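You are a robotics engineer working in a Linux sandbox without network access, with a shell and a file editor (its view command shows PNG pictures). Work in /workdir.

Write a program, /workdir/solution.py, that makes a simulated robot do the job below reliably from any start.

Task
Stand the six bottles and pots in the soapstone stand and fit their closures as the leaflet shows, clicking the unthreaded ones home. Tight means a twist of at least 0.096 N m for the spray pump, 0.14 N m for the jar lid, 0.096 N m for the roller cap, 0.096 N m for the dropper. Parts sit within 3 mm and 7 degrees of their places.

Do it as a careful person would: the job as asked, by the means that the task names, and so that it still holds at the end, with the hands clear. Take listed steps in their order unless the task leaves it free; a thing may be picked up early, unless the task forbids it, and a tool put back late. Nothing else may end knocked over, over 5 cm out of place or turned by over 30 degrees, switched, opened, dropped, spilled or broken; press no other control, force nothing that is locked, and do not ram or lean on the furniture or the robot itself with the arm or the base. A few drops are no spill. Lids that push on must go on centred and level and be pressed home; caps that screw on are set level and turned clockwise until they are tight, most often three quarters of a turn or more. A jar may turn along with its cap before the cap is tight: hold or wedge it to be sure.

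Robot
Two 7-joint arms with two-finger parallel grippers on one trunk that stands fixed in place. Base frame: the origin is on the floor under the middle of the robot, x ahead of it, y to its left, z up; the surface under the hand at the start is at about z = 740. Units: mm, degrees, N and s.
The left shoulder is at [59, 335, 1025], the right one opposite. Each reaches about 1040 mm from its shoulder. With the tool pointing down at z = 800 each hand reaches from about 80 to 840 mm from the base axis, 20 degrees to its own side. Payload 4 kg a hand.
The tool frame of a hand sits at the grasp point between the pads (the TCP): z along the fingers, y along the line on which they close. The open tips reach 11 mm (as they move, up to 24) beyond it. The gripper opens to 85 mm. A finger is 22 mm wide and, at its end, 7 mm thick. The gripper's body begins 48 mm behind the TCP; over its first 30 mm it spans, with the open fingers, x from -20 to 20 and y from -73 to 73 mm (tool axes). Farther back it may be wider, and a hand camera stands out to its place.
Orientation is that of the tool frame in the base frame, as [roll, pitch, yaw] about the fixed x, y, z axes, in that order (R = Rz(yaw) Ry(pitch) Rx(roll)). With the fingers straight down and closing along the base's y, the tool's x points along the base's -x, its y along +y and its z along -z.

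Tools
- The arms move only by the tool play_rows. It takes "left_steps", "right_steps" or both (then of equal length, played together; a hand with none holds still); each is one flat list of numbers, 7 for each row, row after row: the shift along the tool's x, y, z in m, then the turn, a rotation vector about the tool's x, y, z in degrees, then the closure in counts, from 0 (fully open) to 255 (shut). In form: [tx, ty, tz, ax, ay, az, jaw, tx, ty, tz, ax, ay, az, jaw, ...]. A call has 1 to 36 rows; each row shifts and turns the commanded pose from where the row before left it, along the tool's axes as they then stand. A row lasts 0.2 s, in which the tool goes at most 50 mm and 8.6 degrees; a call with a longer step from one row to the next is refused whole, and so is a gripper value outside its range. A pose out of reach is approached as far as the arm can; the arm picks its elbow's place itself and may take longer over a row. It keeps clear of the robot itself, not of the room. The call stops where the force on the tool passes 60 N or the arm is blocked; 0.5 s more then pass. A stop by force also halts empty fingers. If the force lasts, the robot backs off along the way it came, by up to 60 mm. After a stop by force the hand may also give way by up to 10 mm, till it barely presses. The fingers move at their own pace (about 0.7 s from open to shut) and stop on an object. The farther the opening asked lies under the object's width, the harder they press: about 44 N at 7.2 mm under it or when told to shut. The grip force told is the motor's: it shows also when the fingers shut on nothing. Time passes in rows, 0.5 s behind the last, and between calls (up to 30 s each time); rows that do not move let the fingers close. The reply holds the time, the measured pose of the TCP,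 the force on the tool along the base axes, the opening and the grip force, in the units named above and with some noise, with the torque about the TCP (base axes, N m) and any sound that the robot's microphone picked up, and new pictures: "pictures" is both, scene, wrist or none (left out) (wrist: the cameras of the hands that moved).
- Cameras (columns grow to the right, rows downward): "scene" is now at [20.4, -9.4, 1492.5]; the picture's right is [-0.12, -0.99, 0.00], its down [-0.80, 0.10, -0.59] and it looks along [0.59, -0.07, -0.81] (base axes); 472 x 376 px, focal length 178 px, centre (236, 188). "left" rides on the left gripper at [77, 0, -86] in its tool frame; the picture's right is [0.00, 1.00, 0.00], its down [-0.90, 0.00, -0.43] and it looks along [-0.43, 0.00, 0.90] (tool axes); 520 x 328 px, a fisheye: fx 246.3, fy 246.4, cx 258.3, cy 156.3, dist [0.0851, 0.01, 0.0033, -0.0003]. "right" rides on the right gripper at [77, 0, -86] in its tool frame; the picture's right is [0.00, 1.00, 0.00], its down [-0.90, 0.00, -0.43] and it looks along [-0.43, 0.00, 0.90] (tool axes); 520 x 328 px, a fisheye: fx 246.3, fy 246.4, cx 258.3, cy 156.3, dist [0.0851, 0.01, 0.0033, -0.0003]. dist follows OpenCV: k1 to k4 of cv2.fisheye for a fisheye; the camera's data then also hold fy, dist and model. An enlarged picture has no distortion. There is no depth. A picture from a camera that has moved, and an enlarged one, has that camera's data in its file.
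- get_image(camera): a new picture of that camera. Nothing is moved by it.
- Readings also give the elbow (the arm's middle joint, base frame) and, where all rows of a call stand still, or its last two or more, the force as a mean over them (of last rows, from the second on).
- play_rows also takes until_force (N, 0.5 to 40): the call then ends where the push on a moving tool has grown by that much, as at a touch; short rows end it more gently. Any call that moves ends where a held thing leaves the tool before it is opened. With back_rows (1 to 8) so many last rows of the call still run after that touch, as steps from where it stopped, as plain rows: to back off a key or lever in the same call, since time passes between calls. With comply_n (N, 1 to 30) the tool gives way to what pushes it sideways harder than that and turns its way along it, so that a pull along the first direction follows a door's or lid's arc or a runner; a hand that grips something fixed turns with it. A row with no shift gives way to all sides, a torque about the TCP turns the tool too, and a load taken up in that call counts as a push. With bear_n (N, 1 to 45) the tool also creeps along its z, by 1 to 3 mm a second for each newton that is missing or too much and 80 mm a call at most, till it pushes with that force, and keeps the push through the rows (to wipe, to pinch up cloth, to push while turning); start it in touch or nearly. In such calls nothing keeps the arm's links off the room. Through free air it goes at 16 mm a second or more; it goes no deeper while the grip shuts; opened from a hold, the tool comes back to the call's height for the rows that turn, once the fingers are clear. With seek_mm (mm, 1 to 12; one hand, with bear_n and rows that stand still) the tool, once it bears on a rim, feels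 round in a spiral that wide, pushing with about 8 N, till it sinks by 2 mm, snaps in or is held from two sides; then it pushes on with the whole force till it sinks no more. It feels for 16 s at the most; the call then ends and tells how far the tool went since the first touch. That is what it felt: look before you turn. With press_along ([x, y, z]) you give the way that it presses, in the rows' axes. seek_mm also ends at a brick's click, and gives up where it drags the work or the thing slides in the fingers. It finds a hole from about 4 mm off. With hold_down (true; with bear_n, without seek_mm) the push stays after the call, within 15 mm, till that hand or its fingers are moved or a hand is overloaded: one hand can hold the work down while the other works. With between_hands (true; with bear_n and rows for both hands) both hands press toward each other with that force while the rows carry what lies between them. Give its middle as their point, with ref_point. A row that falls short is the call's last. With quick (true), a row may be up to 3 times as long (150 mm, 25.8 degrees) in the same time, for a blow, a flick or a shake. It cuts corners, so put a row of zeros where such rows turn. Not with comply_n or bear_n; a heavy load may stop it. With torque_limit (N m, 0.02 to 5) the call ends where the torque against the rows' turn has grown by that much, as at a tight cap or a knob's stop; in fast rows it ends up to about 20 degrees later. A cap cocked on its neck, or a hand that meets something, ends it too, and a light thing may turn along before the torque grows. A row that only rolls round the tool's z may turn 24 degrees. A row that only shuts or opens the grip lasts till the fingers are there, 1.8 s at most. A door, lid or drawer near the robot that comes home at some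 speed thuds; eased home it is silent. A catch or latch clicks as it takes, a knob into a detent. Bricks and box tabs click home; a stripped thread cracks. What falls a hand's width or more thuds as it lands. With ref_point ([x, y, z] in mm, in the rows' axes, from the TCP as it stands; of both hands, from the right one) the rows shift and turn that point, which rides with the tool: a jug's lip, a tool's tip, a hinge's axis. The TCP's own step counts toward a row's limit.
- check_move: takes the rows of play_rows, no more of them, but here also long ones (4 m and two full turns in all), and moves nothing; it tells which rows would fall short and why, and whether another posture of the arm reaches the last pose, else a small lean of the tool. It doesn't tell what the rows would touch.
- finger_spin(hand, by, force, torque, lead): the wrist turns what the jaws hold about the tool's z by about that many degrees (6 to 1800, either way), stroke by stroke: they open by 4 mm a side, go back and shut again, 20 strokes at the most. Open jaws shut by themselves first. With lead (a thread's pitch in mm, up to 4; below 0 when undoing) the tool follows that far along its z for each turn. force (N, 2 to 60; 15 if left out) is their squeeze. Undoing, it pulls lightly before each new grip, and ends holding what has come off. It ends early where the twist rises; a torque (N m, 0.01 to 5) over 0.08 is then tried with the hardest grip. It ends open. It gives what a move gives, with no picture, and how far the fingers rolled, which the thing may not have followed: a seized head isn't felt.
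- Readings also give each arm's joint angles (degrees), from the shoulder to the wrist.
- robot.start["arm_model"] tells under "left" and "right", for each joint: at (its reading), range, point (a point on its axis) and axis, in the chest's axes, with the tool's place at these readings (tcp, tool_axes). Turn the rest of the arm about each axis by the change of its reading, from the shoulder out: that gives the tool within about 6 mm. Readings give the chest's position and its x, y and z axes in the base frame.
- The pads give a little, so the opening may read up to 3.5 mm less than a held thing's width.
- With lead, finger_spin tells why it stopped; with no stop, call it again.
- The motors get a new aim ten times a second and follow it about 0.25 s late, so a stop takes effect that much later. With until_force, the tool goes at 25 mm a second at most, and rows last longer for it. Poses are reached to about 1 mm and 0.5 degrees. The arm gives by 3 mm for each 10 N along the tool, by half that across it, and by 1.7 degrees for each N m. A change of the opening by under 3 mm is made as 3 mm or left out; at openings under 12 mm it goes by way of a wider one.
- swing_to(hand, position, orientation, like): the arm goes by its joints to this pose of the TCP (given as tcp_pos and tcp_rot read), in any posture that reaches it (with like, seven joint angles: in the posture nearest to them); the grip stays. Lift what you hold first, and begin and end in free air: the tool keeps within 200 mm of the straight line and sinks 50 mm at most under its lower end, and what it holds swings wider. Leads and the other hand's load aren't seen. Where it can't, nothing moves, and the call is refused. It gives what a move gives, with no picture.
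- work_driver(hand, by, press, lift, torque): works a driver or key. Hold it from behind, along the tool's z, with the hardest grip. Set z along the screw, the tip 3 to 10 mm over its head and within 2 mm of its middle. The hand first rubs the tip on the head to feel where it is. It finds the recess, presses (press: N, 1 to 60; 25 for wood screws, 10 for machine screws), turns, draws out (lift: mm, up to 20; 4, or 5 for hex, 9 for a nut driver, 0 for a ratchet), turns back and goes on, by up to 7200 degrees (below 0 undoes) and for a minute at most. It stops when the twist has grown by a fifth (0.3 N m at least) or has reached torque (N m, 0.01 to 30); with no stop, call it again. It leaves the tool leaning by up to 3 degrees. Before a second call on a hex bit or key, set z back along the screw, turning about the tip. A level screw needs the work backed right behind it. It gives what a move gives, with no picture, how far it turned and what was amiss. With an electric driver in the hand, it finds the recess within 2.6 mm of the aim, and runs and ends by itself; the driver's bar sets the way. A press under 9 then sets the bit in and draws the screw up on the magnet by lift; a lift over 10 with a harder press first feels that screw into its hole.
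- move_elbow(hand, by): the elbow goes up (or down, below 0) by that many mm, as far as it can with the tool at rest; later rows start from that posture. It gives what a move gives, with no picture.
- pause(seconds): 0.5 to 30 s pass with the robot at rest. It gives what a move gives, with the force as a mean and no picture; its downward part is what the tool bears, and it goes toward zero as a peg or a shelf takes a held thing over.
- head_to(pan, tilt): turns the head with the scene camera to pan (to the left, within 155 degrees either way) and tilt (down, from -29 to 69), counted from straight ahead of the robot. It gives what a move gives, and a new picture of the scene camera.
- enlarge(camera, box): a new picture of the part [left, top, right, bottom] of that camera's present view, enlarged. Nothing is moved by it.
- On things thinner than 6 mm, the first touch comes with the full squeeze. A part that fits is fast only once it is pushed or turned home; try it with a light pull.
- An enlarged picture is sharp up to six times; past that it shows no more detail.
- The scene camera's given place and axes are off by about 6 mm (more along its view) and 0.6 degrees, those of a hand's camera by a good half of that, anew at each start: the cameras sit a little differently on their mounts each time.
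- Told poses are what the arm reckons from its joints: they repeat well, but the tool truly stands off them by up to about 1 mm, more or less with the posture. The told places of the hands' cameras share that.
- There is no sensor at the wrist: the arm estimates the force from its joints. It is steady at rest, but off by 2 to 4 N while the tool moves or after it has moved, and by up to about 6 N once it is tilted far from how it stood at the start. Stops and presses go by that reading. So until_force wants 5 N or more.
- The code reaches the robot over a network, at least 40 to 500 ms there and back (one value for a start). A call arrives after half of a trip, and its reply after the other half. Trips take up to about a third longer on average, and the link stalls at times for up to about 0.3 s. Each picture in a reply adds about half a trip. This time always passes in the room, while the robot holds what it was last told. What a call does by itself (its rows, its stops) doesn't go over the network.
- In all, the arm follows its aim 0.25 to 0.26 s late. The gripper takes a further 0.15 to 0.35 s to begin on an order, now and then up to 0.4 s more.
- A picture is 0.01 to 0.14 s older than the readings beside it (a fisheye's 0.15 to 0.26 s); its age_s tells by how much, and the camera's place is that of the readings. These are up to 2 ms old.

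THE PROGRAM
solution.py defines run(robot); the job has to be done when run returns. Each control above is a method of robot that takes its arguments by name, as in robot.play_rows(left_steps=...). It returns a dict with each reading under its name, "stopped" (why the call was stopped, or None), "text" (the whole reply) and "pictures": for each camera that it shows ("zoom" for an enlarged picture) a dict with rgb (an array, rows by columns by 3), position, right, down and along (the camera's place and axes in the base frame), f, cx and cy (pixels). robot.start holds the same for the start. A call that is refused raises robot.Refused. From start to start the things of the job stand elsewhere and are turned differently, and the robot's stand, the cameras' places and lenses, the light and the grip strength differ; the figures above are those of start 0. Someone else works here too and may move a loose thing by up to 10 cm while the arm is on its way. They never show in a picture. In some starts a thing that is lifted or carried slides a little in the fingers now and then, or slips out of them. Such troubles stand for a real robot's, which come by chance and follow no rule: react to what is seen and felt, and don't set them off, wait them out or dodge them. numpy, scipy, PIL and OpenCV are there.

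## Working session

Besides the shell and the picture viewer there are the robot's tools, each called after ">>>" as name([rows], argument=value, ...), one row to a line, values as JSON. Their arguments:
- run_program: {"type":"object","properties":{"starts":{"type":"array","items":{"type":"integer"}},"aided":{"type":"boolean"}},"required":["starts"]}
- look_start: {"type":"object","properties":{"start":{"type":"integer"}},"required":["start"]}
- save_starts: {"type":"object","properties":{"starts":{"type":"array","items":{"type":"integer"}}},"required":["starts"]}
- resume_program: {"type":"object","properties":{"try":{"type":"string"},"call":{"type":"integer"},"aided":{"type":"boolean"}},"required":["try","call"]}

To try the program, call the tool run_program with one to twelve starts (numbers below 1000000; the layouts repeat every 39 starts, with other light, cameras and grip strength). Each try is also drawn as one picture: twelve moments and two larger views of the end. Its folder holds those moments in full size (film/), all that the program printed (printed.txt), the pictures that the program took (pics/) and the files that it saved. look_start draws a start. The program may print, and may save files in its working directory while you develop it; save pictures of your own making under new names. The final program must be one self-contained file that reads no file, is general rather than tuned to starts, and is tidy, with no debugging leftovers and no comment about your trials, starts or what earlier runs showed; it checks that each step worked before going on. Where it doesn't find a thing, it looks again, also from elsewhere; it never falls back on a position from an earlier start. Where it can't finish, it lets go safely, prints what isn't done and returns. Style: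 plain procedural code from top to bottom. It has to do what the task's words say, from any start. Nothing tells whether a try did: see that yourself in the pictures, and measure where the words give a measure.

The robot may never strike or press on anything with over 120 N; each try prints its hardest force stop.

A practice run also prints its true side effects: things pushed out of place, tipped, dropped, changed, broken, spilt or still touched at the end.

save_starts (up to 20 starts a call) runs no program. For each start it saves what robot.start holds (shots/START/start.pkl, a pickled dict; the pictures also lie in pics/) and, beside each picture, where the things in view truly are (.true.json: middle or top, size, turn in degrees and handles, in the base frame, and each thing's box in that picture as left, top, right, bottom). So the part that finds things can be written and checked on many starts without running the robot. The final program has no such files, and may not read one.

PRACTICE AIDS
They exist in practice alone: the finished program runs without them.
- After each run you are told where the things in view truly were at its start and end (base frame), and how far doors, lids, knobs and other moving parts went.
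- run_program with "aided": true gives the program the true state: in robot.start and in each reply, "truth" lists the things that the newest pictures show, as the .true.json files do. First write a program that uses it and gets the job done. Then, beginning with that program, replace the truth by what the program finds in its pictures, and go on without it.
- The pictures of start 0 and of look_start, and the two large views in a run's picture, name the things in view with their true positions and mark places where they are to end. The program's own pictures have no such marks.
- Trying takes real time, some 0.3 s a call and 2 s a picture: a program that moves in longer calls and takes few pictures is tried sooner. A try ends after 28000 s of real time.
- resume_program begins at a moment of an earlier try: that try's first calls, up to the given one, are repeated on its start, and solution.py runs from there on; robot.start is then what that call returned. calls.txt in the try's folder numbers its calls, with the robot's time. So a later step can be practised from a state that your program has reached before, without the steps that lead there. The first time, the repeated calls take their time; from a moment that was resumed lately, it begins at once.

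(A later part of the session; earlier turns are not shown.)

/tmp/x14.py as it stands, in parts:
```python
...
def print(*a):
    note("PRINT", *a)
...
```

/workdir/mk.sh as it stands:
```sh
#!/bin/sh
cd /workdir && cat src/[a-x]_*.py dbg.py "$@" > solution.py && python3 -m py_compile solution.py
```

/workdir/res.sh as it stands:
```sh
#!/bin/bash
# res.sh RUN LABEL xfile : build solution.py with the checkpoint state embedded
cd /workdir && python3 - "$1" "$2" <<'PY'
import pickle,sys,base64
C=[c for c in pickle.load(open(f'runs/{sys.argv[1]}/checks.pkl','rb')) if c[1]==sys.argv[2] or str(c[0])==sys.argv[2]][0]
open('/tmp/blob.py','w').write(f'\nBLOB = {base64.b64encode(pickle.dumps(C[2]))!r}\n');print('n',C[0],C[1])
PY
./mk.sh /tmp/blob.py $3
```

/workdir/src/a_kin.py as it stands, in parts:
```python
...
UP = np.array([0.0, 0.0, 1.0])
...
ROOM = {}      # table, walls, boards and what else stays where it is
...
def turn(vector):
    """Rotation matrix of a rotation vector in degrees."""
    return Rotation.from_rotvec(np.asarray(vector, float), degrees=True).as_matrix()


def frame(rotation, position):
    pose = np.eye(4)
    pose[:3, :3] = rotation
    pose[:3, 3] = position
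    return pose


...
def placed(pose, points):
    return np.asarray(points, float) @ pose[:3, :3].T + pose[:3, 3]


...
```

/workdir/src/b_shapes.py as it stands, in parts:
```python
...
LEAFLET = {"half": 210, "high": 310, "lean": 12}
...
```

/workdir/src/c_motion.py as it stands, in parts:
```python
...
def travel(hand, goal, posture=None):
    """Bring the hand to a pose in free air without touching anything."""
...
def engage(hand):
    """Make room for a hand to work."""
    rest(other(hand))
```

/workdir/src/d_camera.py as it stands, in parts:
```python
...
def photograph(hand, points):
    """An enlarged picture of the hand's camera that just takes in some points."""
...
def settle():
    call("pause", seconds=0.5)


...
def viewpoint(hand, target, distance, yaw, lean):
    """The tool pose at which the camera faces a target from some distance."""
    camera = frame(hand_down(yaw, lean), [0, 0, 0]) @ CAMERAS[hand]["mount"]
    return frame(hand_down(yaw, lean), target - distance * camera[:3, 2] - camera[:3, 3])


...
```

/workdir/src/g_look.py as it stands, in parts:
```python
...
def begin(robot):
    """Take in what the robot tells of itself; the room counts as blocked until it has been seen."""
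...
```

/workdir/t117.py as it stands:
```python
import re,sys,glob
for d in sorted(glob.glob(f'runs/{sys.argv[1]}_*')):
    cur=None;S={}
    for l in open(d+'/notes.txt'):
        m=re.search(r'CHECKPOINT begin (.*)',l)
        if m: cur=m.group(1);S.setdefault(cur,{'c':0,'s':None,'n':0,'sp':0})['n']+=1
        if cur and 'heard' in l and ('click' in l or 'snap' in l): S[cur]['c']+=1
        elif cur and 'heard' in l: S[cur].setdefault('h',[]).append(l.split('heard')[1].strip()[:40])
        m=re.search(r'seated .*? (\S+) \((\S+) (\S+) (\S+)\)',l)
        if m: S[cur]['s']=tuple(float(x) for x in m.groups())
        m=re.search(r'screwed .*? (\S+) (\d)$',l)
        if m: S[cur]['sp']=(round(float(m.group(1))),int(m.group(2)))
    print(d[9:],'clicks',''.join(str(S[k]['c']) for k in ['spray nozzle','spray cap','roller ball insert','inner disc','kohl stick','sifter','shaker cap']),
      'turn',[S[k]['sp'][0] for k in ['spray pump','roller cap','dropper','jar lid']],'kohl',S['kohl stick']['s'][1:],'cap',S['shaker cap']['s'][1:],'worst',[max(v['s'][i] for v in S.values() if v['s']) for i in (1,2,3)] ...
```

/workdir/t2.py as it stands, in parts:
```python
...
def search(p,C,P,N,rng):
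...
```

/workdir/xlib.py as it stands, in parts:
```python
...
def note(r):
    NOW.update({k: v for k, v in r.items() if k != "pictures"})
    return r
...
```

```bash
cd /workdir && cp -r src old/src_042 && cp final_a.py solution.py && python3 t117.py 042 | cut -c1-230; for d in runs/042_*; do echo "== $d $(grep calibrated $d/notes.txt | sed 's/.*\] \([0-9]* \[\)/\1/')"; grep "PRINT Setback" $d/notes.txt | cut -c1-150; done
```

```text
start1029 clicks 1110111 turn [725, 725, 725, 454] kohl (0.33, -0.06, 0.8) cap (0.21, -0.24, 0.24) worst [1.11, 0.9, 1.4] []
start1030 clicks 1110111 turn [725, 725, 724, 454] kohl (0.3, 0.07, 0.49) cap (0.08, 0.08, 0.31) worst [0.95, 0.65, 1.11] []
start1031 clicks 1110111 turn [724, 724, 724, 454] kohl (0.28, 0.06, 0.32) cap (0.1, -0.14, 0.4) worst [1.48, 0.78, 1.01] []
start1032 clicks 1110111 turn [684, 726, 724, 455] kohl (0.4, -0.08, 0.26) cap (0.14, -0.15, 0.25) worst [1.38, 0.2, 1.07] []
start1033 clicks 1110011 turn [690, 682, 724, 443] kohl (0.35, 0.78, 0.51) cap (0.22, -0.39, 0.27) worst [0.82, 0.78, 1.17] [('inner disc', [': thud'])]
start1034 clicks 1110111 turn [724, 724, 725, 454] kohl (0.12, -0.28, 0.15) cap (0.15, -0.31, 0.09) worst [0.95, 0.72, 0.94] []
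start1035 clicks 1110111 turn [724, 731, 724, 454] kohl (0.44, -0.0, 0.74) cap (0.07, 0.35, 0.21) worst [1.71, 0.86, 0.98] []
start1036 clicks 1110111 turn [689, 725, 724, 454] kohl (0.38, -0.13, 0.6) cap (0.2, 0.17, 0.09) worst [0.8, 0.55, 1.72] []
start1037 clicks 1110111 turn [725, 724, 725, 458] kohl (0.31, -0.07, 0.6) cap (0.4, 0.07, 0.14) worst [0.77, 1.09, 1.43] []
start1038 clicks 1110111 turn [724, 724, 724, 454] kohl (0.07, -0.05, 1.01) cap (0.17, -0.27, 0.37) worst [0.9, 0.46, 1.49] []
start1039 clicks 1110111 turn [724, 724, 683, 443] kohl (0.52, -0.38, 0.98) cap (0.19, 0.03, 0.23) worst [0.83, 0.77, 0.98] []
start1040 clicks 1110011 turn [689, 724, 724, 459] kohl (0.11, 0.58, 0.63) cap (0.14, -0.01, 0.2) worst [0.81, 0.66, 0.82] [('rose water bottle', [': thud']), ('roller ball insert', [': thud, thud'])]
== runs/042_start1029 15 [0.08 0.11 0.21]
== runs/042_start1030 16 [0.15 0.22 0.32]
1064 2025s v255 PRINT Setback: the left hand did not get there: stopped in row 3 (left hand): the held thing left the tool; the commanded pose is now 
== runs/042_start1031 15 [0.12 0.21 0.36]
== runs/042_start1032 14 [0.13 0.21 0.32]
372 616s v111 PRINT Setback: the left hand did not get there: stopped (left hand): the held thing left the tool; the commanded pose is now the measure
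634 1035s v175 PRINT Setback: the spray pump is not where it was.
1680 2898s v474 PRINT Setback: there is no way to grip the kohl stick.
== runs/042_start1033 14 [0.11 0.19 0.29]
304 563s v98 PRINT Setback: the rose water bottle is not in its place.
674 1315s v179 PRINT Setback: the jaws closed to 0 mm on 15 mm.
1190 2454s v286 PRINT Setback: the inner disc met something on its way.
== runs/042_start1034 16 [0.14 0.21 0.28]
== runs/042_start1035 16 [0.15 0.19 0.23]
== runs/042_start1036 16 [0.13 0.27 0.36]
1615 2934s v405 PRINT Setback: there is no way to grip the sifter.
== runs/042_start1037 15 [0.17 0.26 0.52]
954 1793s v244 PRINT Setback: the inner disc is not where it was.
== runs/042_start1038 17 [0.16 0.22 0.29]
866 1446s v234 PRINT Setback: the roller cap is not where it was.
1548 2717s v381 PRINT Setback: there is no way to grip the sifter.
== runs/042_start1039 14 [0.1  0.13 0.19]
== runs/042_start1040 14 [0.15 0.18 0.21]
178 318s v71 PRINT Setback: the right hand did not get there: stopped in row 3 (right hand): the held thing left the tool; the commanded pose is now t
360 623s v125 PRINT Setback: the left hand did not get there: stopped in row 3 (left hand): the held thing left the tool; the commanded pose is now th
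714 1289s v234 PRINT Setback: the kohl pot has slipped out.
1066 2018s v307 PRINT Setback: the left hand did not get there: stopped (left hand): the held thing left the tool; the commanded pose is now the measu
1519 3033s v408 PRINT Setback: the right hand did not get there: stopped in row 3 (right hand): the held thing left the tool; the commanded pose is no
```

```bash
cd /workdir && for s in 1033 1040 1029 1034; do echo "== $s"; sed -n '/CHECKPOINT begin kohl stick/,/CHECKPOINT begin sifter/p' runs/042_start$s/notes.txt | sed -n '/ plan kohl/,$p' | grep -v -e "last look" -e arrive -e " hold " | cut -c1-140; done
```

```text
== 1033
1372 2832s v319 plan kohl stick None r c3.6 w14 pl13 pick3 put0 tipz32
1378 2851s v320 grip kohl stick 14.40 14.80 44.10 (-0.40 0.00 0.70)
1388 2870s v322 put down 12.75 [-0.61 -0.22  0.77]
1403 2890s v326 inspect kohl stick 0.58 <[ 598.8 -399.7  758.9] t93.3> (0.58 0.58)
1403 2890s v326 plan kohl stick None r c2.8 w14 pl13 pick3 put0 tipz32
1410 2907s v327 grip kohl stick 14.40 14.80 43.70 (-1.40 -0.70 0.90)
1418 2918s v329 put down 12.01 [-0.   -0.74  0.  ]
1434 2941s v333 inspect kohl stick 0.63 <[ 599.2 -429.9  759. ] t93.0> (0.63 0.63)
1434 2941s v333 plan kohl stick r c12.3 w14 pl13 pick53 put40 tipz33 None
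1444 2974s v334 grip kohl stick 14.40 14.40 43.60 (3.00 0.60 3.20)
1458 3006s v336 seat kohl stick (0.71 0.66) [-0.14 -0.39 -0.03] [-0.    0.01 -0.01]
1462 3011s v337 seat kohl stick (0.72 0.61) [ 0.1  -0.33 -0.03] [-0.01  0.   -0.01]
1463 3017s v337 down [-0.41 -0.65  1.44] [-1.5 -0.7  0.9] 13.60 False
1463 3017s v337 CHECKPOINT down kohl stick
1464 3019s v337   press 9 [ 0.5  0.3 -0.3] [-4.3 -2.   9.1] False
1465 3020s v337   press 15 [ 0.7  0.3 -0.6] [-3.2 -2.1 13.6] False
1466 3022s v337   press 5 [ 0.7  0.3 -0.2] [-1.5 -0.4  5.3] False
1466 3022s v337 pressed [ 0.29 -0.35  1.24] [-1.5 -0.4  5.3] 13.60 False
1481 3046s v340   stack [ 0.23  1.12 -0.  ]
1481 3046s v340 seated kohl stick 0.43 (0.12 0.74 0.50) 
1481 3046s v340 upright kohl stick right 0.00 0 [ 20.  51.  -0.  60.   0.  69. -10.]
1486 3057s v340   press 9 [ 0.5  0.3 -0.3] [-3.5 -2.2  9.3] False
1487 3058s v340   press 15 [ 0.4  0.2 -0.4] [-3.2 -2.  14.3] False
1488 3060s v340   press 22 [ 0.1  0.1 -0.5] [-2.6 -1.9 20. ] False
1489 3061s v340   press 30 [ 0.6   0.09 -3.1 ] [-3.8 -2.4 25.6] False
1490 3062s v340   press 38 [ 0.7  -0.11 -6.5 ] [-3.2 -2.4 34.6] False
1491 3064s v340   press 31 [ 0.7  -0.11 -6.5 ] [-2.  -1.8 31.7] False
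1492 3065s v340   press 21 [ 0.6  -0.01 -6.4 ] [-0.1 -1.4 22.2] False
1493 3067s v340   press 12 [ 0.6   0.09 -6.2 ] [ 0.3 -1.  13.5] False
1494 3068s v340   press 5 [-0.2  -0.01 -5.8 ] [ 0.6 -1.   6.3] False
1506 3083s v343   stack [-0.57  0.11 -0.  ]
1506 3083s v343 seated kohl stick 0.49 (0.35 0.78 0.51) 
1506 3083s v343 CHECKPOINT begin sifter
== 1040
1708 3418s v441 plan kohl stick None r c3.2 w14 pl13 pick4 put0 tipz37
1714 3434s v442 grip kohl stick 14.40 14.80 42.80 (-0.20 -0.10 1.60)
1722 3446s v444 put down 12.39 [-0.2  -0.33  0.39]
1736 3465s v448 inspect kohl stick 0.66 <[ 603.3 -355.7  759. ] t93.1> (0.66 0.66)
1736 3465s v448 plan kohl stick r c11.1 w14 pl13 pick53 put40 tipz33 None
1743 3482s v449 grip kohl stick 14.40 14.40 43.10 (0.50 -1.20 3.30)
1754 3509s v451 seat kohl stick (0.78 0.22) [ 0.08 -0.4  -0.  ] [ 0. -0. -0.]
1758 3514s v452 seat kohl stick (0.79 0.14) [ 0.15  0.33 -0.  ] [0.   0.01 0.01]
1759 3520s v452 down [-0.11  0.42  2.31] [-0.5 -0.7  0. ] 14.00 False
1759 3520s v452 CHECKPOINT down kohl stick
1760 3521s v452   press 9 [ 0.3  0.4 -0.4] [-0.3  0.5  9.8] False
1761 3523s v452   press 15 [ 0.5  0.4 -0.5] [-1.   0.2 13.8] False
1762 3524s v452   press 5 [ 0.3  0.  -0.2] [0.5 0.3 5. ] False
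1762 3524s v452 pressed [0.41 0.38 2.14] [0.5 0.3 5. ] 14.00 False
1776 3544s v455   stack [ 0.26  0.1  -0.  ]
1776 3544s v455 seated kohl stick 0.49 (0.39 0.79 0.72) 
1776 3544s v455 upright kohl stick right 0.00 0 [  24.   45.   -0.   74.    0.   61. -155.]
1781 3555s v455   press 9 [ 0.5  0.4 -0.2] [-3.4 -0.1  9.9] False
1782 3557s v455   press 15 [ 0.5  0.5 -0.3] [-2.2 -0.1 13.7] False
1783 3558s v455   press 22 [ 0.6  0.5 -0.4] [-3.1 -0.4 20.6] False
1784 3560s v455   press 30 [ 0.7  0.4 -2.9] [-0.2  0.9 25.1] False
1785 3561s v455   press 38 [ 0.2   0.71 -5.6 ] [-0.7  0.5 35.2] False
1786 3562s v455   press 45 [ 0.2   0.61 -5.9 ] [-1.7  0.5 43.4] False
1787 3564s v455   press 45 [ 0.    0.61 -5.9 ] [-0.6  1.5 44.3] False
1788 3565s v455   press 31 [ 0.3   0.51 -5.9 ] [-0.2  1.4 31.8] False
1789 3567s v455   press 21 [ 0.3   0.61 -5.7 ] [ 2.   0.6 21.8] False
1790 3568s v455   press 12 [ 0.3   0.41 -5.6 ] [ 1.7  1.  13.7] False
1791 3569s v455   press 5 [ 0.2   0.31 -5.2 ] [2.2 0.  5.7] False
1803 3585s v458   stack [ 0.49  0.15 -0.  ]
1803 3585s v458 seated kohl stick 0.49 (0.11 0.58 0.63) 
1803 3585s v458 CHECKPOINT begin sifter
== 1029
1231 2174s v296 plan kohl stick r c13.7 w14 pl13 pick43 put50 tipz32 None
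1237 2186s v297 grip kohl stick 14.40 14.50 50.80 (3.60 1.20 -1.90)
1247 2204s v299 seat kohl stick (0.82 0.22) [ 0.38 -0.26  0.  ] [-0.   -0.01 -0.  ]
1251 2208s v300 seat kohl stick (0.74 0.14) [-0.09 -0.02 -0.  ] [0. 0. 0.]
1252 2213s v300 down [0.42 0.58 1.17] [2.  0.7 2.9] 14.50 False
1252 2213s v300 CHECKPOINT down kohl stick
1253 2214s v300   press 9 [ 0.3 -0.  -0.1] [ 1.2  1.4 10. ] False
1254 2216s v300   press 15 [ 0.1  0.1 -0.3] [ 2.6  2.1 13.5] False
1255 2217s v300   press 5 [ 0.2  0.1 -0. ] [2.5 1.8 5.6] False
1255 2217s v300 pressed [0.59 0.94 1.07] [2.5 1.8 5.6] 14.50 False
1268 2234s v303   stack [ 0.39 -0.1  -0.  ]
1268 2234s v303 seated kohl stick 0.52 (0.56 0.77 0.63) 
1268 2234s v303 upright kohl stick right 0.00 0 [  28.   41.   -0.   82.    0.   57. -149.]
1273 2244s v303   press 9 [ 0.7  0.5 -0.7] [-0.8  0.4 10. ] False
1274 2245s v303   press 15 [ 0.5  0.5 -0.8] [-0.1  0.3 13.5] False
1275 2246s v303   press 22 [ 0.4  0.5 -1.1] [-0.6  0.1 20.8] False
1276 2247s v303    heard: snap
1276 2247s v303   press 30 [-0.4  0.1 -5.3] [ 2.5  3.5 25.3] True
1277 2248s v303   press 21 [ 0.   0.4 -5.3] [ 0.9  2.8 21.2] True
1278 2249s v303   press 12 [ 0.1  0.4 -5.1] [ 0.1  2.2 13.4] True
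1279 2251s v303   press 5 [ 0.3  0.4 -5. ] [1.5 2.5 5.5] True
1291 2263s v306   stack [ 0.37  0.46 -0.  ]
1291 2263s v306 seated kohl stick 0.48 (0.33 -0.06 0.80) 
1291 2263s v306 CHECKPOINT begin sifter
== 1034
1128 2103s v256 plan kohl stick r c11.6 w14 pl13 pick53 put40 tipz33 None
1134 2114s v257 grip kohl stick 14.40 13.90 41.80 (-1.20 0.60 0.70)
1141 2126s v258 REFUSED [-4.5 38.6  4.2 80.3 55.5 15.5 96.1] [  4.83  33.05   8.61  89.21  89.15 -10.22  89.1 ] (right)
1148 2140s v259 seat kohl stick (0.66 0.65) [-0.08 -0.07 -0.02] [ 0. -0. -0.]
1152 2144s v260 seat kohl stick (0.74 0.62) [-0.07 -0.06 -0.02] [ 0.  0. -0.]
1153 2150s v260 down [0.27 0.07 1.14] [-2.2  0.4  0. ] 13.90 False
1153 2150s v260 CHECKPOINT down kohl stick
1154 2151s v260   press 9 [ 0.7  0.1 -0.1] [-2.7 -0.8  9.8] False
1155 2152s v260   press 15 [ 0.7  0.1 -0.4] [-2.4 -1.4 15.2] False
1156 2154s v260   press 5 [-0.1 -0.  -0.3] [-0.6 -0.6  4.9] False
1156 2154s v260 pressed [0.18 0.2  0.87] [-0.6 -0.6  4.9] 13.90 False
1169 2172s v263   stack [-0.38 -0.01 -0.  ]
1169 2172s v263 seated kohl stick 0.47 (0.13 0.81 0.45) 
1169 2172s v263 upright kohl stick right 0.00 0 [17. 54. -0. 55.  0. 71. 73.]
1174 2181s v263   press 9 [ 1.2  0.3 -0.3] [-2.7 -0.8  7.3] False
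1175 2182s v263   press 15 [ 1.2  0.5 -0.5] [-2.9 -1.1 13.6] False
1176 2183s v263    heard: snap
1176 2183s v263   press 22 [ 0.5  -0.19 -1.6 ] [ 0.   0.8 21.6] True
1177 2184s v263   press 12 [ 0.6 -0.1 -1.5] [-0.7  1.4 13.4] True
1178 2186s v263   press 5 [ 0.5  0.  -1.4] [0.1 1.2 5.9] True
1190 2199s v266   stack [-0.09 -0.08 -0.  ]
1190 2199s v266 seated kohl stick 0.50 (0.12 -0.28 0.15) 
1190 2199s v266 CHECKPOINT begin sifter
```

```bash
cd /workdir && sed -n 1,125p src/b_shapes.py
```

```text
# ---- The shapes of the things and of the hand ----

def bottle(half, shoulder, neck, height):
    """Outline of a square bottle as rings (height, half width, corner radius)."""
    corner = 0.48 * half
    return [(0, half - 2, corner - 1), (2, half, corner), (shoulder - 4.5, half, corner),
            (shoulder - 1.3, half - 1.4, corner), (shoulder, neck, neck), (height, neck, neck)]


def lathed(*profile):
    """Outline of a round thing from (height, radius) pairs."""
    return [(z, r, r) for z, r in profile]


PARTS = {
    "almond oil bottle": dict(rings=bottle(16, 54.5, 8.6, 68), mouth=(68, 6)),
    "roller bottle": dict(rings=bottle(13, 59.5, 8.1, 72), mouth=(72, 6)),
    "rose water bottle": dict(rings=bottle(18, 72.5, 8.6, 86), mouth=(86, 6)),
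    "powder shaker": dict(rings=bottle(21, 51, 16.7, 62), mouth=(62, 14.3)),
    "kohl pot": dict(rings=bottle(15, 32, 7.7, 40), mouth=(40, 4.1)),
    "cream jar": dict(rings=bottle(24, 23.7, 21.2, 34), mouth=(34, 18)),
    "spray pump": dict(rings=lathed((0, 1.5), (54, 1.5), (59, 4.3), (62, 4.3), (62, 13), (77.3, 13), (79.5, 11),
                                    (79.5, 10), (85, 10), (86, 9), (86, 2), (94, 2))),
    "spray nozzle": dict(rings=lathed((0, 7.5), (12.5, 7.5), (14, 6.2)), mouth=(0, 3)),
    "spray cap": dict(rings=lathed((0, 13), (24, 13), (26, 11.3)), mouth=(0, 11)),
    "roller ball insert": dict(rings=lathed((0, 4.3), (1.5, 5.7), (7, 5.7), (7, 8.5), (9.5, 8.5), (9.5, 7.25),
                                            (16.5, 7.25), (18.3, 5.5), (18.3, 4.2), (20, 3), (21, 0.8))),
    "roller cap": dict(rings=lathed((0, 11.8), (28.3, 11.8), (30, 10.3)), mouth=(0, 10)),
    "dropper": dict(rings=lathed((0, 1.5), (10, 3.2), (46, 3.2), (46, 12.4), (62, 12.4), (64, 10.5), (64, 8),
                                 (66, 8), (68, 6.3), (82, 7), (88.5, 5), (90, 3))),
    "inner disc": dict(rings=lathed((0, 17), (3, 18), (3, 20.5), (5, 20.5), (5, 5.8), (13, 5.8), (14, 5))),
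    "jar lid": dict(rings=lathed((0, 25), (22, 25), (24, 23.3)), mouth=(0, 22.5)),
    "kohl stick": dict(rings=lathed((0, 1.1), (2, 1.5), (20, 1.5), (24, 3.6), (28, 3.6), (28, 7.2), (41, 7.2),
                                    (44.5, 4), (49.5, 5), (55, 0.3))),
    "sifter": dict(rings=lathed((0, 13), (1.5, 14), (6, 14), (6, 17), (13, 17), (14, 16.2))),
    "shaker cap": dict(rings=lathed((0, 21), (20, 21), (22, 19.4)), mouth=(0, 18)),
}
SLEEVES = {"long sleeve": (78, 8.8, 4.7), "middle sleeve": (62, 8.6, 4), "short sleeve": (32, 8, 4),
           "ring": (10, 10.2, 6.2)}
SLEEVE_FLOOR = 3.5    # how high the tip of a part is when it stands in its sleeve
PARTS.update({name: dict(rings=lathed((0, radius), (high, radius)), mouth=(high, bore))
              for name, (high, radius, bore) in SLEEVES.items()})

# A colour is a stretch between two tints, taken against the stand's, and a tolerance.
WHITE = (0.01, 0.07, 0.06, -0.02, 0.05)
GOLD = (0.08, -0.62, 0.3, -1.0, 0.1)
WOOD = (0.12, -0.2, 0.22, -0.36, 0.06)
COLOURS = {"almond oil bottle": (0.45, -0.3, 0.6, -0.9, 0.08), "roller bottle": (-0.12, 0.45, -0.45, 0.85, 0.15),
           "rose water bottle": (0.4, 0.18, 0.62, 0.28, 0.08), "powder shaker": (0.17, -0.7, 0.4, -1.8, 0.12),
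           "kohl pot": (0, 0.1, 0.04, 0.03, 0.12), "cream jar": (0.02, 0.05, 0.07, -0.15, 0.05), "spray pump": WHITE,
           "spray nozzle": (0.85, 0.36, 1.35, 0.65, 0.13), "spray cap": (0.17, 0.13, 0.25, 0.09, 0.05),
           "roller ball insert": WHITE, "roller cap": (-0.08, 0.1, 0.08, -0.02, 0.06), "dropper": (0, 0.1, 0.04, 0.03, 0.12),
           "inner disc": (-0.22, -0.15, -0.36, -0.27, 0.06), "jar lid": GOLD, "kohl stick": GOLD, "sifter": WHITE,
           "shaker cap": (0.42, -0.3, 0.75, -0.9, 0.09), "label": (0.03, -0.08, 0.14, -0.22, 0.07),
           "towel": (0.15, 0.2, 0.8, 0.3, 0.085), **dict.fromkeys(SLEEVES, WOOD)}
LABELLED = ("almond oil bottle", "roller bottle", "rose water bottle", "powder shaker", "kohl pot")
DARK = ("kohl pot", "dropper")
POINTED = ("kohl stick", "roller ball insert")
MIRRORING = ("roller cap",)
SLEEVED = {"spray pump": "long sleeve", "dropper": "middle sleeve", "kohl stick": "short sleeve", "roller ball insert": "ring"}
POCKETS = {"almond oil bottle": (82, 38), "roller bottle": (0, 38), "rose water bottle": (-82, 38),
           "powder shaker": (82, -30), "kohl pot": (0, -30), "cream jar": (-82, -30)}
# Stretches along its axis by which each part may be gripped.
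GRIPS = {"almond oil bottle": [(2, 50), (56, 68)], "roller bottle": [(2, 55), (61, 72)],
         "rose water bottle": [(2, 68), (74, 86)], "powder shaker": [(2, 46), (53, 62)],
         "kohl pot": [(2, 27), (33, 40)], "cream jar": [(2, 19), (25, 34)], "spray pump": [(62, 77)],
         "spray nozzle": [(0, 12.5)], "spray cap": [(0, 24)], "roller ball insert": [(7, 16.5)],
         "roller cap": [(0, 28)], "dropper": [(46, 62)], "inner disc": [(6.3, 13), (1, 5)], "jar lid": [(0, 22)],
         "kohl stick": [(28, 41)], "sifter": [(6, 13)], "shaker cap": [(0, 20)]}
# In the leaflet's order: what each closure goes on, its height on that when home, and its twist in N m if threaded.
SEATS = {"spray pump": ("rose water bottle", 11, 0.096), "spray nozzle": ("spray pump", 87, 0),
         "spray cap": ("spray pump", 79, 0), "roller ball insert": ("roller bottle", 65, 0),
         "roller cap": ("roller bottle", 61, 0.096), "dropper": ("almond oil bottle", 9, 0.096),
         "inner disc": ("cream jar", 30, 0), "jar lid": ("cream jar", 25, 0.14), "kohl stick": ("kohl pot", 12, 0),
         "sifter": ("powder shaker", 56, 0), "shaker cap": ("powder shaker", 53, 0)}
STAND = {"half": (125, 70), "high": 23, "depth": 13}
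BOARD = {"half": (150, 140), "high": 10, "rim": 4}
TOWEL = {"high": 62, "rounds": [f"towel {number}" for number in range(14)]}
LEAFLET = {"half": 210, "high": 310, "lean": 12}


def prism(pose, half_x, half_y, low, high, corner=0.0):
    """A rounded box along a pose's z, as one row: axes, centre, half sizes, corner radius."""
    centre = placed(pose, [0, 0, (low + high) / 2])
    return np.r_[pose[:3, :3].ravel(), centre, half_x, half_y, (high - low) / 2, corner]


def prism_distance(points, prisms):
    """Signed distances of points (..., n, 3) from prisms (..., 16)."""
    axes = prisms[..., :9].reshape(prisms.shape[:-1] + (3, 3))
    local = np.abs((points - prisms[..., None, 9:12]) @ axes) - prisms[..., None, 12:15]
    corner = prisms[..., None, 15]
    x, y, z = local[..., 0] + corner, local[..., 1] + corner, local[..., 2]
    side = np.hypot(np.maximum(x, 0), np.maximum(y, 0)) + np.minimum(np.maximum(x, y), 0) - corner
    return np.hypot(np.maximum(side, 0), np.maximum(z, 0)) + np.minimum(np.maximum(side, z), 0)


def blocked(points, directions, prisms, margin=0.0):
    """Which rays from points along directions run into one of the prisms."""
    if len(prisms) == 0:
        return np.zeros(len(points), bool)
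    axes, half = prisms[:, :9].reshape(-1, 3, 3), prisms[:, None, 12:15] + margin
    start, way = (points - prisms[:, None, 9:12]) @ axes, directions @ axes + 1e-9
    ends = (-half - start) / way, (half - start) / way
    near, far = np.minimum(*ends).max(axis=2), np.maximum(*ends).min(axis=2)
    radius = (np.linalg.norm(prisms[:, 12:14] - prisms[:, 15:], axis=1) + prisms[:, 15] + margin)[:, None]
    start, way = start[..., :2], way[..., :2]
    speed = (way * way).sum(axis=2) + 1e-12
    middle = -(start * way).sum(axis=2) / speed
    spread = middle ** 2 - ((start * start).sum(axis=2) - radius ** 2) / speed
    chord = np.sqrt(np.maximum(spread, 0))
    near, far = np.maximum(np.maximum(near, middle - chord), 0), np.minimum(np.minimum(far, middle + chord), 1)
    return ((spread > 0) & (far > near)).any(axis=0)


def part_prisms(name, pose):
    """A few prisms that enclose a thing at a pose."""
    if name == "stand":
        return [prism(pose, *STAND["half"], -STAND["high"], 0)]
    stack = []
    rings = PARTS[name]["rings"]
    for below, above in zip(rings[:-1], rings[1:]):
        _, half, corner = max(below, above, key=lambda ring: ring[1])
```

```bash
cd /workdir && cat > t118.py <<'EOF'
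import glob,re,sys,collections
names=sys.argv[2:]
for name in names:
  C=collections.Counter()
  for d in sorted(glob.glob('runs/0*')):
    if int(d[5:8])<int(sys.argv[1]): continue
    try: L=open(d+'/notes.txt').read().splitlines()
    except: continue
    cur=None;ev=[];snap=False
    for l in L:
        m=re.search(r'CHECKPOINT begin (.*)',l)
        if m: cur=m[1]
        if cur!=name: continue
        if 'CHECKPOINT down' in l: ev.append('set')
        if ' upright ' in l: ev.append('push')
        if 'heard' in l and ('snap' in l or 'click' in l): snap=True
        m=re.search(r'press (\d+) ',l)
        if m and snap: ev.append('CLICK'+m[1]);snap=False
        elif snap and 'heard' not in l: ev.append('CLICK');snap=False
    if ev: C[' '.join(ev)]+=1
    if ev and 'CLICK' not in ' '.join(ev) and name!='inner disc' or ev.count('push')>1: print('   ',d,ev)
  print(name,dict(C))
EOF
python3 t118.py 20 "kohl stick" "roller ball insert" "spray nozzle" "spray cap" sifter "shaker cap" "inner disc"; ls pics | head -50; sed -n '/CHECKPOINT down inner disc/,/CHECKPOINT begin jar/p' runs/042_start1029/notes.txt | cut -c1-120
```

```text
    runs/030_start60 ['set', 'push']
    runs/030_start66 ['set', 'push']
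    runs/030_start69 ['set', 'push']
    runs/042_start1033 ['set', 'push']
    runs/042_start1040 ['set', 'push']
kohl stick {'set CLICK22': 13, 'set CLICK30': 12, 'set CLICK15': 26, 'set push CLICK30': 8, 'set push CLICK38': 2, 'set CLICK9': 4, 'set push CLICK22': 13, 'set CLICK38': 1, 'set push CLICK15': 2, 'set push': 5}
    runs/024_start29 ['set']
    runs/024_start35 ['set']
    runs/024_start37 ['set']
roller ball insert {'set CLICK45': 1, 'set CLICK22': 7, 'set CLICK38': 3, 'set CLICK30': 5, 'set push CLICK30': 26, 'set': 3, 'set push CLICK22': 27, 'set push CLICK15': 8, 'set CLICK5': 2, 'set CLICK15': 5}
spray nozzle {'set CLICK30': 46, 'set CLICK38': 17, 'set CLICK45': 1, 'set CLICK22': 12}
spray cap {'set CLICK22': 29, 'set CLICK15': 15, 'set CLICK30': 29, 'set CLICK38': 3}
sifter {'set CLICK38': 24, 'set push CLICK38': 2, 'set CLICK30': 39, 'set push CLICK30': 1, 'set CLICK22': 17, 'set CLICK15': 1}
shaker cap {'set CLICK30': 27, 'set CLICK22': 46, 'set CLICK15': 10}
inner disc {'set push': 83}
a.png
1079 1883s v273 CHECKPOINT down inner disc
1080 1884s v273   press 9 [ 0.  -0.1  0. ] [-1.3  2.9  9.5] False
1081 1886s v273   press 15 [ 0.1 -0.2 -0.1] [-1.8  4.2 14.5] False
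1082 1887s v273   press 22 [ 0.1 -0.1 -0.1] [-3.2  4.8 21.3] False
1083 1888s v273   press 30 [-0.01  0.01 -0.2 ] [-2.7  3.4 28.5] False
1084 1889s v273   press 38 [-0.12  0.11 -0.4 ] [-2.2  3.5 35.5] False
1085 1890s v273   press 45 [-0.02  0.02 -2.7 ] [-1.5  3.  42.5] False
1086 1892s v273   press 45 [-0.12  0.22 -2.4 ] [-0.5  1.7  4.1] False
1087 1893s v273   press 31 [ 0.19 -0.49 -2.6 ] [-11.5  11.   26.3] False
1088 1894s v273   press 21 [ 0.29 -0.59 -2.6 ] [-10.    9.7  21.6] False
1089 1895s v273   press 12 [ 0.29 -0.69 -2.6 ] [-8.7  7.9 12. ] False
1090 1896s v273   press 5 [ 0.49 -0.89 -2.4 ] [-7.4  6.6  5.8] False
1090 1896s v273 pressed [ 0.84 -1.46 -1.73] [-7.4  6.6  5.8] 12.00 False
1104 1919s v276   stack [ 0.31 -1.29  0.  ]
1104 1919s v276 seated inner disc 0.85 (0.11 0.74 0.26) 
1104 1919s v276 upright inner disc right 0.00 0 [23. 48. -0. 67.  0. 65. -3.]
1108 1930s v276   press 9 [ 0.   0.1 -0.1] [1.  3.2 8.4] False
1109 1932s v276   press 15 [ 0.1  0.2 -0.2] [-1.2  2.2 14.4] False
1110 1933s v276   press 22 [ 0.1  0.2 -0.3] [-3.4  2.  21.8] False
1111 1934s v276   press 30 [-0.1  0.3 -0.3] [-2.8  2.  28.1] False
1112 1935s v276   press 38 [-0.1  0.3 -0.4] [-4.4  1.7 36.7] False
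1113 1936s v276   press 45 [-0.3  0.3 -0.5] [-2.9  2.8 44. ] False
1114 1937s v276   press 45 [-0.3  0.2 -0.5] [-2.9  3.8 45.3] False
1115 1938s v276   press 31 [-0.2  0.3 -0.4] [-0.7  3.7 33. ] False
1116 1940s v276   press 21 [-0.1  0.3 -0.2] [ 1.4  4.5 21.3] False
1117 1941s v276   press 12 [-0.1  0.4 -0.1] [ 3.4  3.4 13. ] False
1118 1942s v276   press 5 [-0.2  0.2 -0.1] [3.2 3.8 4.8] False
1132 1958s v279   stack [-0.61  0.56  0.  ]
1132 1958s v279 seated inner disc 0.74 (0.52 0.90 1.40) 
1132 1958s v279 CHECKPOINT begin jar lid
```

```bash
cd /workdir && for s in 60 66 69; do echo "== $s"; sed -n '/CHECKPOINT down kohl stick/,/CHECKPOINT begin sifter/p' runs/030_start$s/notes.txt | grep -v stack | cut -c1-120; done; find runs -name "*.png" | grep -v "film.png" | head -40
```

```text
== 60
1199 2349s v286 CHECKPOINT down kohl stick
1200 2351s v286   press 9 [ 0.1 -0.1 -0.2] [-4.8 -1.1  7.6] False
1201 2352s v286   press 15 [ 0.61  0.19 -0.4 ] [-6.6 -2.2 13. ] False
1202 2353s v286   press 5 [ 0.4  0.1 -0. ] [-4.1  0.3  4.9] False
1202 2353s v286 pressed [1.01 0.98 1.02] [-4.1  0.3  4.9] 14.00 False
1219 2379s v289 seated kohl stick 0.49 (0.40 1.13 0.28) 
1219 2379s v289 upright kohl stick right 0.00 0 [ 28.  46.  -0.  72.   0.  62. 132.]
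1224 2390s v289   press 9 [ 0.8  0.1 -0.2] [-1.9 -0.7  9.9] False
1225 2391s v289   press 15 [ 0.5  0.2 -0.2] [-0.8 -1.2 13.3] False
1226 2392s v289   press 22 [ 0.4   0.19 -0.4 ] [-1.7 -1.7 21.8] False
1227 2394s v289   press 30 [ 0.31  0.29 -2.6 ] [-1.9 -2.  24.7] False
1228 2395s v289   press 38 [ 0.01 -0.22 -5.11] [-3.3 -1.3 36.9] False
1229 2396s v289   press 45 [ 0.01 -0.22 -5.51] [-4.5 -2.6 44.3] False
1230 2398s v289   press 45 [-0.09 -0.22 -5.51] [-3.4 -2.6 44.5] False
1231 2399s v289   press 31 [ 0.01 -0.22 -5.41] [-4.5 -2.7 32.9] False
1232 2400s v289   press 21 [ 0.01 -0.31 -5.21] [-1.4 -2.1 20.8] False
1233 2402s v289   press 12 [ 0.21 -0.11 -4.9 ] [-2.1 -1.8 12.7] False
1234 2403s v289   press 5 [ 0.1  -0.11 -4.7 ] [-1.  -0.7  5.5] False
1250 2426s v292 seated kohl stick 0.46 (0.29 0.84 0.59) 
1250 2426s v292 CHECKPOINT begin sifter
== 66
1484 2686s v376 CHECKPOINT down kohl stick
1485 2687s v376   press 9 [ 0.4  0.2 -0.3] [-4.  -0.5  9.7] False
1486 2689s v376   press 15 [ 0.5  0.3 -0.5] [-2.9 -1.1 14.2] False
1487 2690s v376   press 5 [ 0.4  0.1 -0.2] [-1.7 -0.1  4.8] False
1487 2690s v376 pressed [1.46 0.2  1.46] [-1.7 -0.1  4.8] 14.00 False
1503 2717s v379 seated kohl stick 0.47 (0.16 1.01 0.02) 
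1503 2717s v379 upright kohl stick right 0.00 0 [ 20.  44.  -0.  75.   0.  61. -10.]
1510 2729s v379   press 9 [ 0.5  0.1 -0.2] [-2.5  0.   9.5] False
1511 2730s v379   press 15 [ 0.5  0.2 -0.3] [-1.9  0.1 15. ] False
1512 2731s v379   press 22 [ 0.5  0.2 -0.5] [-2.4  0.2 20.8] False
1513 2732s v379   press 30 [ 0.3  0.4 -2.3] [-1.3  0.2 25.8] False
1514 2734s v379   press 38 [ 0.5   0.09 -5.6 ] [-0.8 -1.3 34.9] False
1515 2735s v379   press 45 [ 0.41 -0.11 -6.  ] [-0.8 -0.5 43.4] False
1516 2736s v379   press 31 [ 0.5  -0.01 -5.9 ] [ 0.3 -0.4 31.9] False
1517 2738s v379   press 21 [ 0.6 -0.  -5.8] [ 0.4  0.1 22. ] False
1518 2739s v379   press 12 [ 0.3 -0.  -5.5] [ 2.5 -0.1 12.9] False
1519 2740s v379   press 5 [ 0.  -0.1 -5.3] [ 1.9 -0.1  6.5] False
1531 2753s v382 seated kohl stick 0.47 (0.47 1.02 0.15) 
1531 2753s v382 CHECKPOINT begin sifter
== 69
1405 2880s v338 CHECKPOINT down kohl stick
1406 2881s v338   press 9 [ 0.4  0.2 -0.2] [-2.9  0.4  8.8] False
1407 2883s v338   press 15 [ 0.4  0.3 -0.5] [-3.  -0.5 14.4] False
1408 2884s v338   press 5 [ 0.   0.2 -0.2] [-1.   0.5  6.3] False
1408 2884s v338 pressed [0.44 0.67 0.76] [-1.   0.5  6.3] 14.00 False
1424 2910s v341 seated kohl stick 0.44 (0.03 0.89 0.14) 
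1424 2910s v341 upright kohl stick right 0.00 0 [ 24.  48.  -0.  67.   0.  65. -24.]
1431 2923s v341   press 9 [0.5 0.2 0. ] [-3.8 -0.8  8.5] False
1432 2925s v341   press 15 [ 0.5  0.1 -0.2] [-4.2 -0.6 14. ] False
1433 2926s v341   press 22 [ 0.4 -0.  -0.3] [-3.3 -0.5 20.1] False
1434 2928s v341   press 30 [ 0.7 -0.  -3. ] [-2.4 -1.1 25. ] False
1435 2929s v341   press 38 [ 0.4 -0.2 -6.1] [-3.1 -1.3 35.2] False
1436 2930s v341   press 31 [ 0.4 -0.2 -6. ] [-2.9 -0.7 31. ] False
1437 2932s v341   press 21 [ 0.4 -0.2 -5.9] [-1.7  0.1 21.7] False
1438 2934s v341   press 12 [ 0.4 -0.2 -5.8] [-1.8  0.3 13.6] False
1439 2935s v341   press 5 [ 0.  -0.3 -5.6] [-1.9  1.3  5.5] False
1451 2954s v344 seated kohl stick 0.48 (0.32 0.57 0.46) 
1451 2954s v344 CHECKPOINT begin sifter
runs/042_start1029/film/04_369s.png
runs/042_start1029/film/03_236s.png
runs/042_start1029/film/09_1676s.png
runs/042_start1029/film/08_1227s.png
runs/042_start1029/film/06_792s.png
runs/042_start1029/film/10_2075s.png
runs/042_start1029/film/07_986s.png
runs/042_start1029/film/00_0s.png
runs/042_start1029/film/01_52s.png
runs/042_start1029/film/05_569s.png
runs/042_start1029/film/11_2469s.png
runs/042_start1029/film/02_103s.png
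runs/042_start1029/pics/106_zoom.png
runs/042_start1029/pics/272_zoom.png
runs/042_start1029/pics/1085_zoom.png
runs/042_start1029/pics/703_zoom.png
runs/042_start1029/pics/534_zoom.png
runs/042_start1029/pics/528_zoom.png
runs/042_start1029/pics/619_zoom.png
runs/042_start1029/pics/184_zoom.png
runs/042_start1029/pics/087_zoom.png
runs/042_start1029/pics/629_zoom.png
runs/042_start1029/pics/190_zoom.png
runs/042_start1029/pics/485_zoom.png
runs/042_start1029/pics/1040_zoom.png
runs/042_start1029/pics/321_zoom.png
runs/042_start1029/pics/103_zoom.png
runs/042_start1029/pics/739_zoom.png
runs/042_start1029/pics/1416_zoom.png
runs/042_start1029/pics/1474_zoom.png
runs/042_start1029/pics/1103_zoom.png
runs/042_start1029/pics/400_zoom.png
runs/042_start1029/pics/665_zoom.png
runs/042_start1029/pics/150_zoom.png
runs/042_start1029/pics/314_zoom.png
runs/042_start1029/pics/1212_zoom.png
runs/042_start1029/pics/1010_zoom.png
runs/042_start1029/pics/370_zoom.png
runs/042_start1029/pics/1098_zoom.png
runs/042_start1029/pics/142_zoom.png
```

```bash
cd /workdir && cat > /tmp/x15.py <<'EOF'
def run(robot):
    begin(robot)
    L = ROOM["leaflet"]
    c = placed(L, 155 * (turn([0, LEAFLET["lean"], 0]) @ UP))
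    engage("right")
    for d, lean in ((330, 45), (380, 45), (330, 35), (420, 40)):
        try:
            travel("right", viewpoint("right", c, d, 0, lean + 40)); break
        except Setback as e:
            note(e)
    settle()
    import builtins
    v = photograph("right", placed(L @ frame(turn([0, LEAFLET["lean"], 0]), [0,0,0]), [[0, y, z] for y in (-210, 210) for z in (0, 310)]))
    cv2.imwrite("leaf.png", v["rgb"][..., ::-1])
    for k, (a, b) in enumerate(((210, 0), (0, -210))):
        v = photograph("right", placed(L @ frame(turn([0, LEAFLET["lean"], 0]), [0,0,0]), [[0, y, z] for y in (a, b) for z in (0, 170)]))
        cv2.imwrite(f"leaf{k}.png", v["rgb"][..., ::-1])
EOF
./res.sh 042_start1029 "begin almond oil bottle" /tmp/x15.py; sed -n '/^def viewpoint/,/^def /p;/^def photograph/,/^def /p' src/d_camera.py; sed -n '/^def hand_down/,/^def /p' src/*.py
```

```text
n 152 begin almond oil bottle
def photograph(hand, points):
    """An enlarged picture of the hand's camera that just takes in some points."""
    camera = CAMERAS[hand]
    pixels = lens_pixels(hand, placed(inverse(tool(hand)), points))
    half = np.clip(np.ptp(pixels, axis=0).max() / 2, 36, 150)
    middle = np.clip((pixels.min(axis=0) + pixels.max(axis=0)) / 2, half + 1, np.array(camera["size"]) - half - 1)
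    return snap(hand, [*(middle - half), *(middle + half)])


def settle():
def viewpoint(hand, target, distance, yaw, lean):
    """The tool pose at which the camera faces a target from some distance."""
    camera = frame(hand_down(yaw, lean), [0, 0, 0]) @ CAMERAS[hand]["mount"]
    return frame(hand_down(yaw, lean), target - distance * camera[:3, 2] - camera[:3, 3])


def colours(view):
def hand_down(yaw, lean=0.0):
    """Fingers down, camera toward the heading yaw; a positive lean raises the camera's side."""
    return turn([0, 0, yaw]) @ turn([0, -lean, 0]) @ np.diag([1.0, -1.0, -1.0])


def learn_arms(start):
```

>>> resume_program(try="042_start1029", call=152)

```text
start 1029: the program crashed; ended at 191 s after 0 calls; force stops 0; side effects: none; picture: runs/043_start1029/film.png
truly, at the start (base frame, mm): soapstone stand middle [522.0, -101.0, 751.0], turned 162.0 degrees; rose water bottle middle [676.0, 305.0, 793.0], turned -33.0 degrees; roller bottle middle [441.0, 229.0, 776.0], turned -22.0 degrees; almond oil bottle middle [575.0, -479.0, 784.0], turned -26.0 degrees; cream jar middle [639.0, 190.0, 767.0], turned 1.0 degrees; kohl pot middle [645.0, -432.0, 770.0], turned 174.0 degrees; powder shaker middle [510.0, -540.0, 781.0], turned 79.0 degrees; inner disc middle [766.0, 286.0, 755.0], turned -64.0 degrees; spray pump middle [571.0, 218.0, 762.0], turned 104.0 degrees; spray nozzle middle [674.0, 255.0, 757.0], turned -53.0 degrees; spray cap middle [727.0, -45.0, 753.0], turned 100.0 degrees; jar lid middle [739.0, -170.0, 752.0], turned 116.0 degrees; roller ball insert middle [516.0, 355.0, 748.0], turned 72.0 degrees; roller cap middle [474.0, 275.0, 762.0], turned -180.0 degrees; dropper middle [565.0, -397.0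, 763.0], turned -114.0 degrees; sifter middle [456.0, -455.0, 753.0], turned -99.0 degrees
truly, at the end (base frame, mm): soapstone stand middle [522.0, -101.0, 751.0], turned 162.0 degrees; rose water bottle middle [676.0, 305.0, 793.0], turned -33.0 degrees; roller bottle middle [441.0, 229.0, 776.0], turned -22.0 degrees; almond oil bottle middle [575.0, -479.0, 784.0], turned -26.0 degrees; cream jar middle [639.0, 190.0, 767.0], turned 1.0 degrees; kohl pot middle [645.0, -432.0, 770.0], turned 174.0 degrees; powder shaker middle [510.0, -540.0, 781.0], turned 79.0 degrees; inner disc middle [766.0, 286.0, 755.0], turned -64.0 degrees; spray pump middle [571.0, 218.0, 762.0], turned 104.0 degrees; spray nozzle middle [674.0, 255.0, 757.0], turned -53.0 degrees; spray cap middle [727.0, -45.0, 753.0], turned 100.0 degrees; jar lid middle [739.0, -170.0, 752.0], turned 116.0 degrees; roller ball insert middle [516.0, 355.0, 748.0], turned 72.0 degrees; roller cap middle [474.0, 275.0, 762.0], turned -180.0 degrees; dropper middle [565.0, -397.0, 763.0], turned -114.0 degrees; sifter middle [456.0, -455.0, 753.0], turned -99.0 degrees
Traceback (most recent call last):
  File "solution.py", line 2848, in run
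    begin(robot)
    ~~~~~^^^^^^^
  File "solution.py", line 1581, in begin
    learn_cameras(robot.start)
    ~~~~~~~~~~~~~^^^^^^^^^^^^^
  File "solution.py", line 736, in learn_cameras
    picture = start["pictures"][hand]
              ~~~~~~~~~~~~~~~~~^^^^^^
KeyError: 'left'
```

```bash
cd /workdir && ls runs/043_start1029; cat runs/043_start1029/notes.txt; python3 -c "
import cv2,numpy as np
a=[cv2.imread(f'runs/043_start1029/leaf{k}.png') for k in ('',)]
print([x.shape for x in a])
cv2.imwrite('/tmp/leaf.png',cv2.resize(a[0],None,fx=1.5,fy=1.5,interpolation=cv2.INTER_CUBIC))"
```

```text
calls.txt
film
film.png
pics
printed.txt
solution.pycat: runs/043_start1029/notes.txt: No such file or directory
[ WARN:0@0.016] global loadsave.cpp:275 findDecoder imread_('runs/043_start1029/leaf.png'): can't open/read file: check file path/integrity
Traceback (most recent call last):
  File "<string>", line 4, in <module>
    print([x.shape for x in a])
           ^^^^^^^
AttributeError: 'NoneType' object has no attribute 'shape'
```

View /tmp/leaf.png

```text
The path /tmp/leaf.png does not exist. Please provide a valid path.
```

```bash
cd /workdir && cat x5.py /tmp/x15.py > /tmp/x16.py; ./res.sh 042_start1029 "begin almond oil bottle" /tmp/x16.py
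```

```text
n 152 begin almond oil bottle
```

>>> resume_program(try="042_start1029", call=152)

```text
start 1029: the program ran to its end; ended at 205 s after 9 calls; force stops 0; side effects: none; picture: runs/044_start1029/film.png
truly, at the start (base frame, mm): soapstone stand middle [522.0, -101.0, 751.0], turned 162.0 degrees; rose water bottle middle [676.0, 305.0, 793.0], turned -33.0 degrees; roller bottle middle [441.0, 229.0, 776.0], turned -22.0 degrees; almond oil bottle middle [575.0, -479.0, 784.0], turned -26.0 degrees; cream jar middle [639.0, 190.0, 767.0], turned 1.0 degrees; kohl pot middle [645.0, -432.0, 770.0], turned 174.0 degrees; powder shaker middle [510.0, -540.0, 781.0], turned 79.0 degrees; inner disc middle [766.0, 286.0, 755.0], turned -64.0 degrees; spray pump middle [571.0, 218.0, 762.0], turned 104.0 degrees; spray nozzle middle [674.0, 255.0, 757.0], turned -53.0 degrees; spray cap middle [727.0, -45.0, 753.0], turned 100.0 degrees; jar lid middle [739.0, -170.0, 752.0], turned 116.0 degrees; roller ball insert middle [516.0, 355.0, 748.0], turned 72.0 degrees; roller cap middle [474.0, 275.0, 762.0], turned -180.0 degrees; dropper middle [565.0, -397.0, 763.0], turned -114.0 degrees; sifter middle [456.0, -455.0, 753.0], turned -99.0 degrees
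truly, at the end (base frame, mm): soapstone stand middle [522.0, -101.0, 751.0], turned 162.0 degrees; rose water bottle middle [676.0, 305.0, 793.0], turned -33.0 degrees; roller bottle middle [441.0, 229.0, 776.0], turned -22.0 degrees; almond oil bottle middle [575.0, -479.0, 784.0], turned -26.0 degrees; cream jar middle [639.0, 190.0, 767.0], turned 1.0 degrees; kohl pot middle [645.0, -432.0, 770.0], turned 174.0 degrees; inner disc middle [766.0, 286.0, 755.0], turned -64.0 degrees; spray pump middle [571.0, 218.0, 762.0], turned 104.0 degrees; spray nozzle middle [674.0, 255.0, 757.0], turned -53.0 degrees; spray cap middle [727.0, -45.0, 753.0], turned 100.0 degrees; jar lid middle [739.0, -170.0, 752.0], turned 116.0 degrees; roller ball insert middle [516.0, 355.0, 748.0], turned 72.0 degrees; roller cap middle [474.0, 275.0, 762.0], turned -180.0 degrees; dropper middle [565.0, -397.0, 763.0], turned -114.0 degrees; sifter middle [456.0, -455.0, 753.0], turned -99.0 degrees; shaker cap middle [451.0, -322.0, 757.0], turned 152.0 degrees
```

```bash
cd /workdir && ls runs/044_start1029; python3 -c "
import cv2,numpy as np
a=[cv2.imread(f'runs/044_start1029/leaf{k}.png') for k in ('',)]
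print([x.shape for x in a])
cv2.imwrite('/tmp/leaf.png',cv2.resize(a[0],None,fx=1.5,fy=1.5,interpolation=cv2.INTER_CUBIC))"
```

```text
calls.txt
film
film.png
leaf.png
leaf0.png
leaf1.png
pics
printed.txt
solution.py
trace.txt
[(520, 520, 3)]
```

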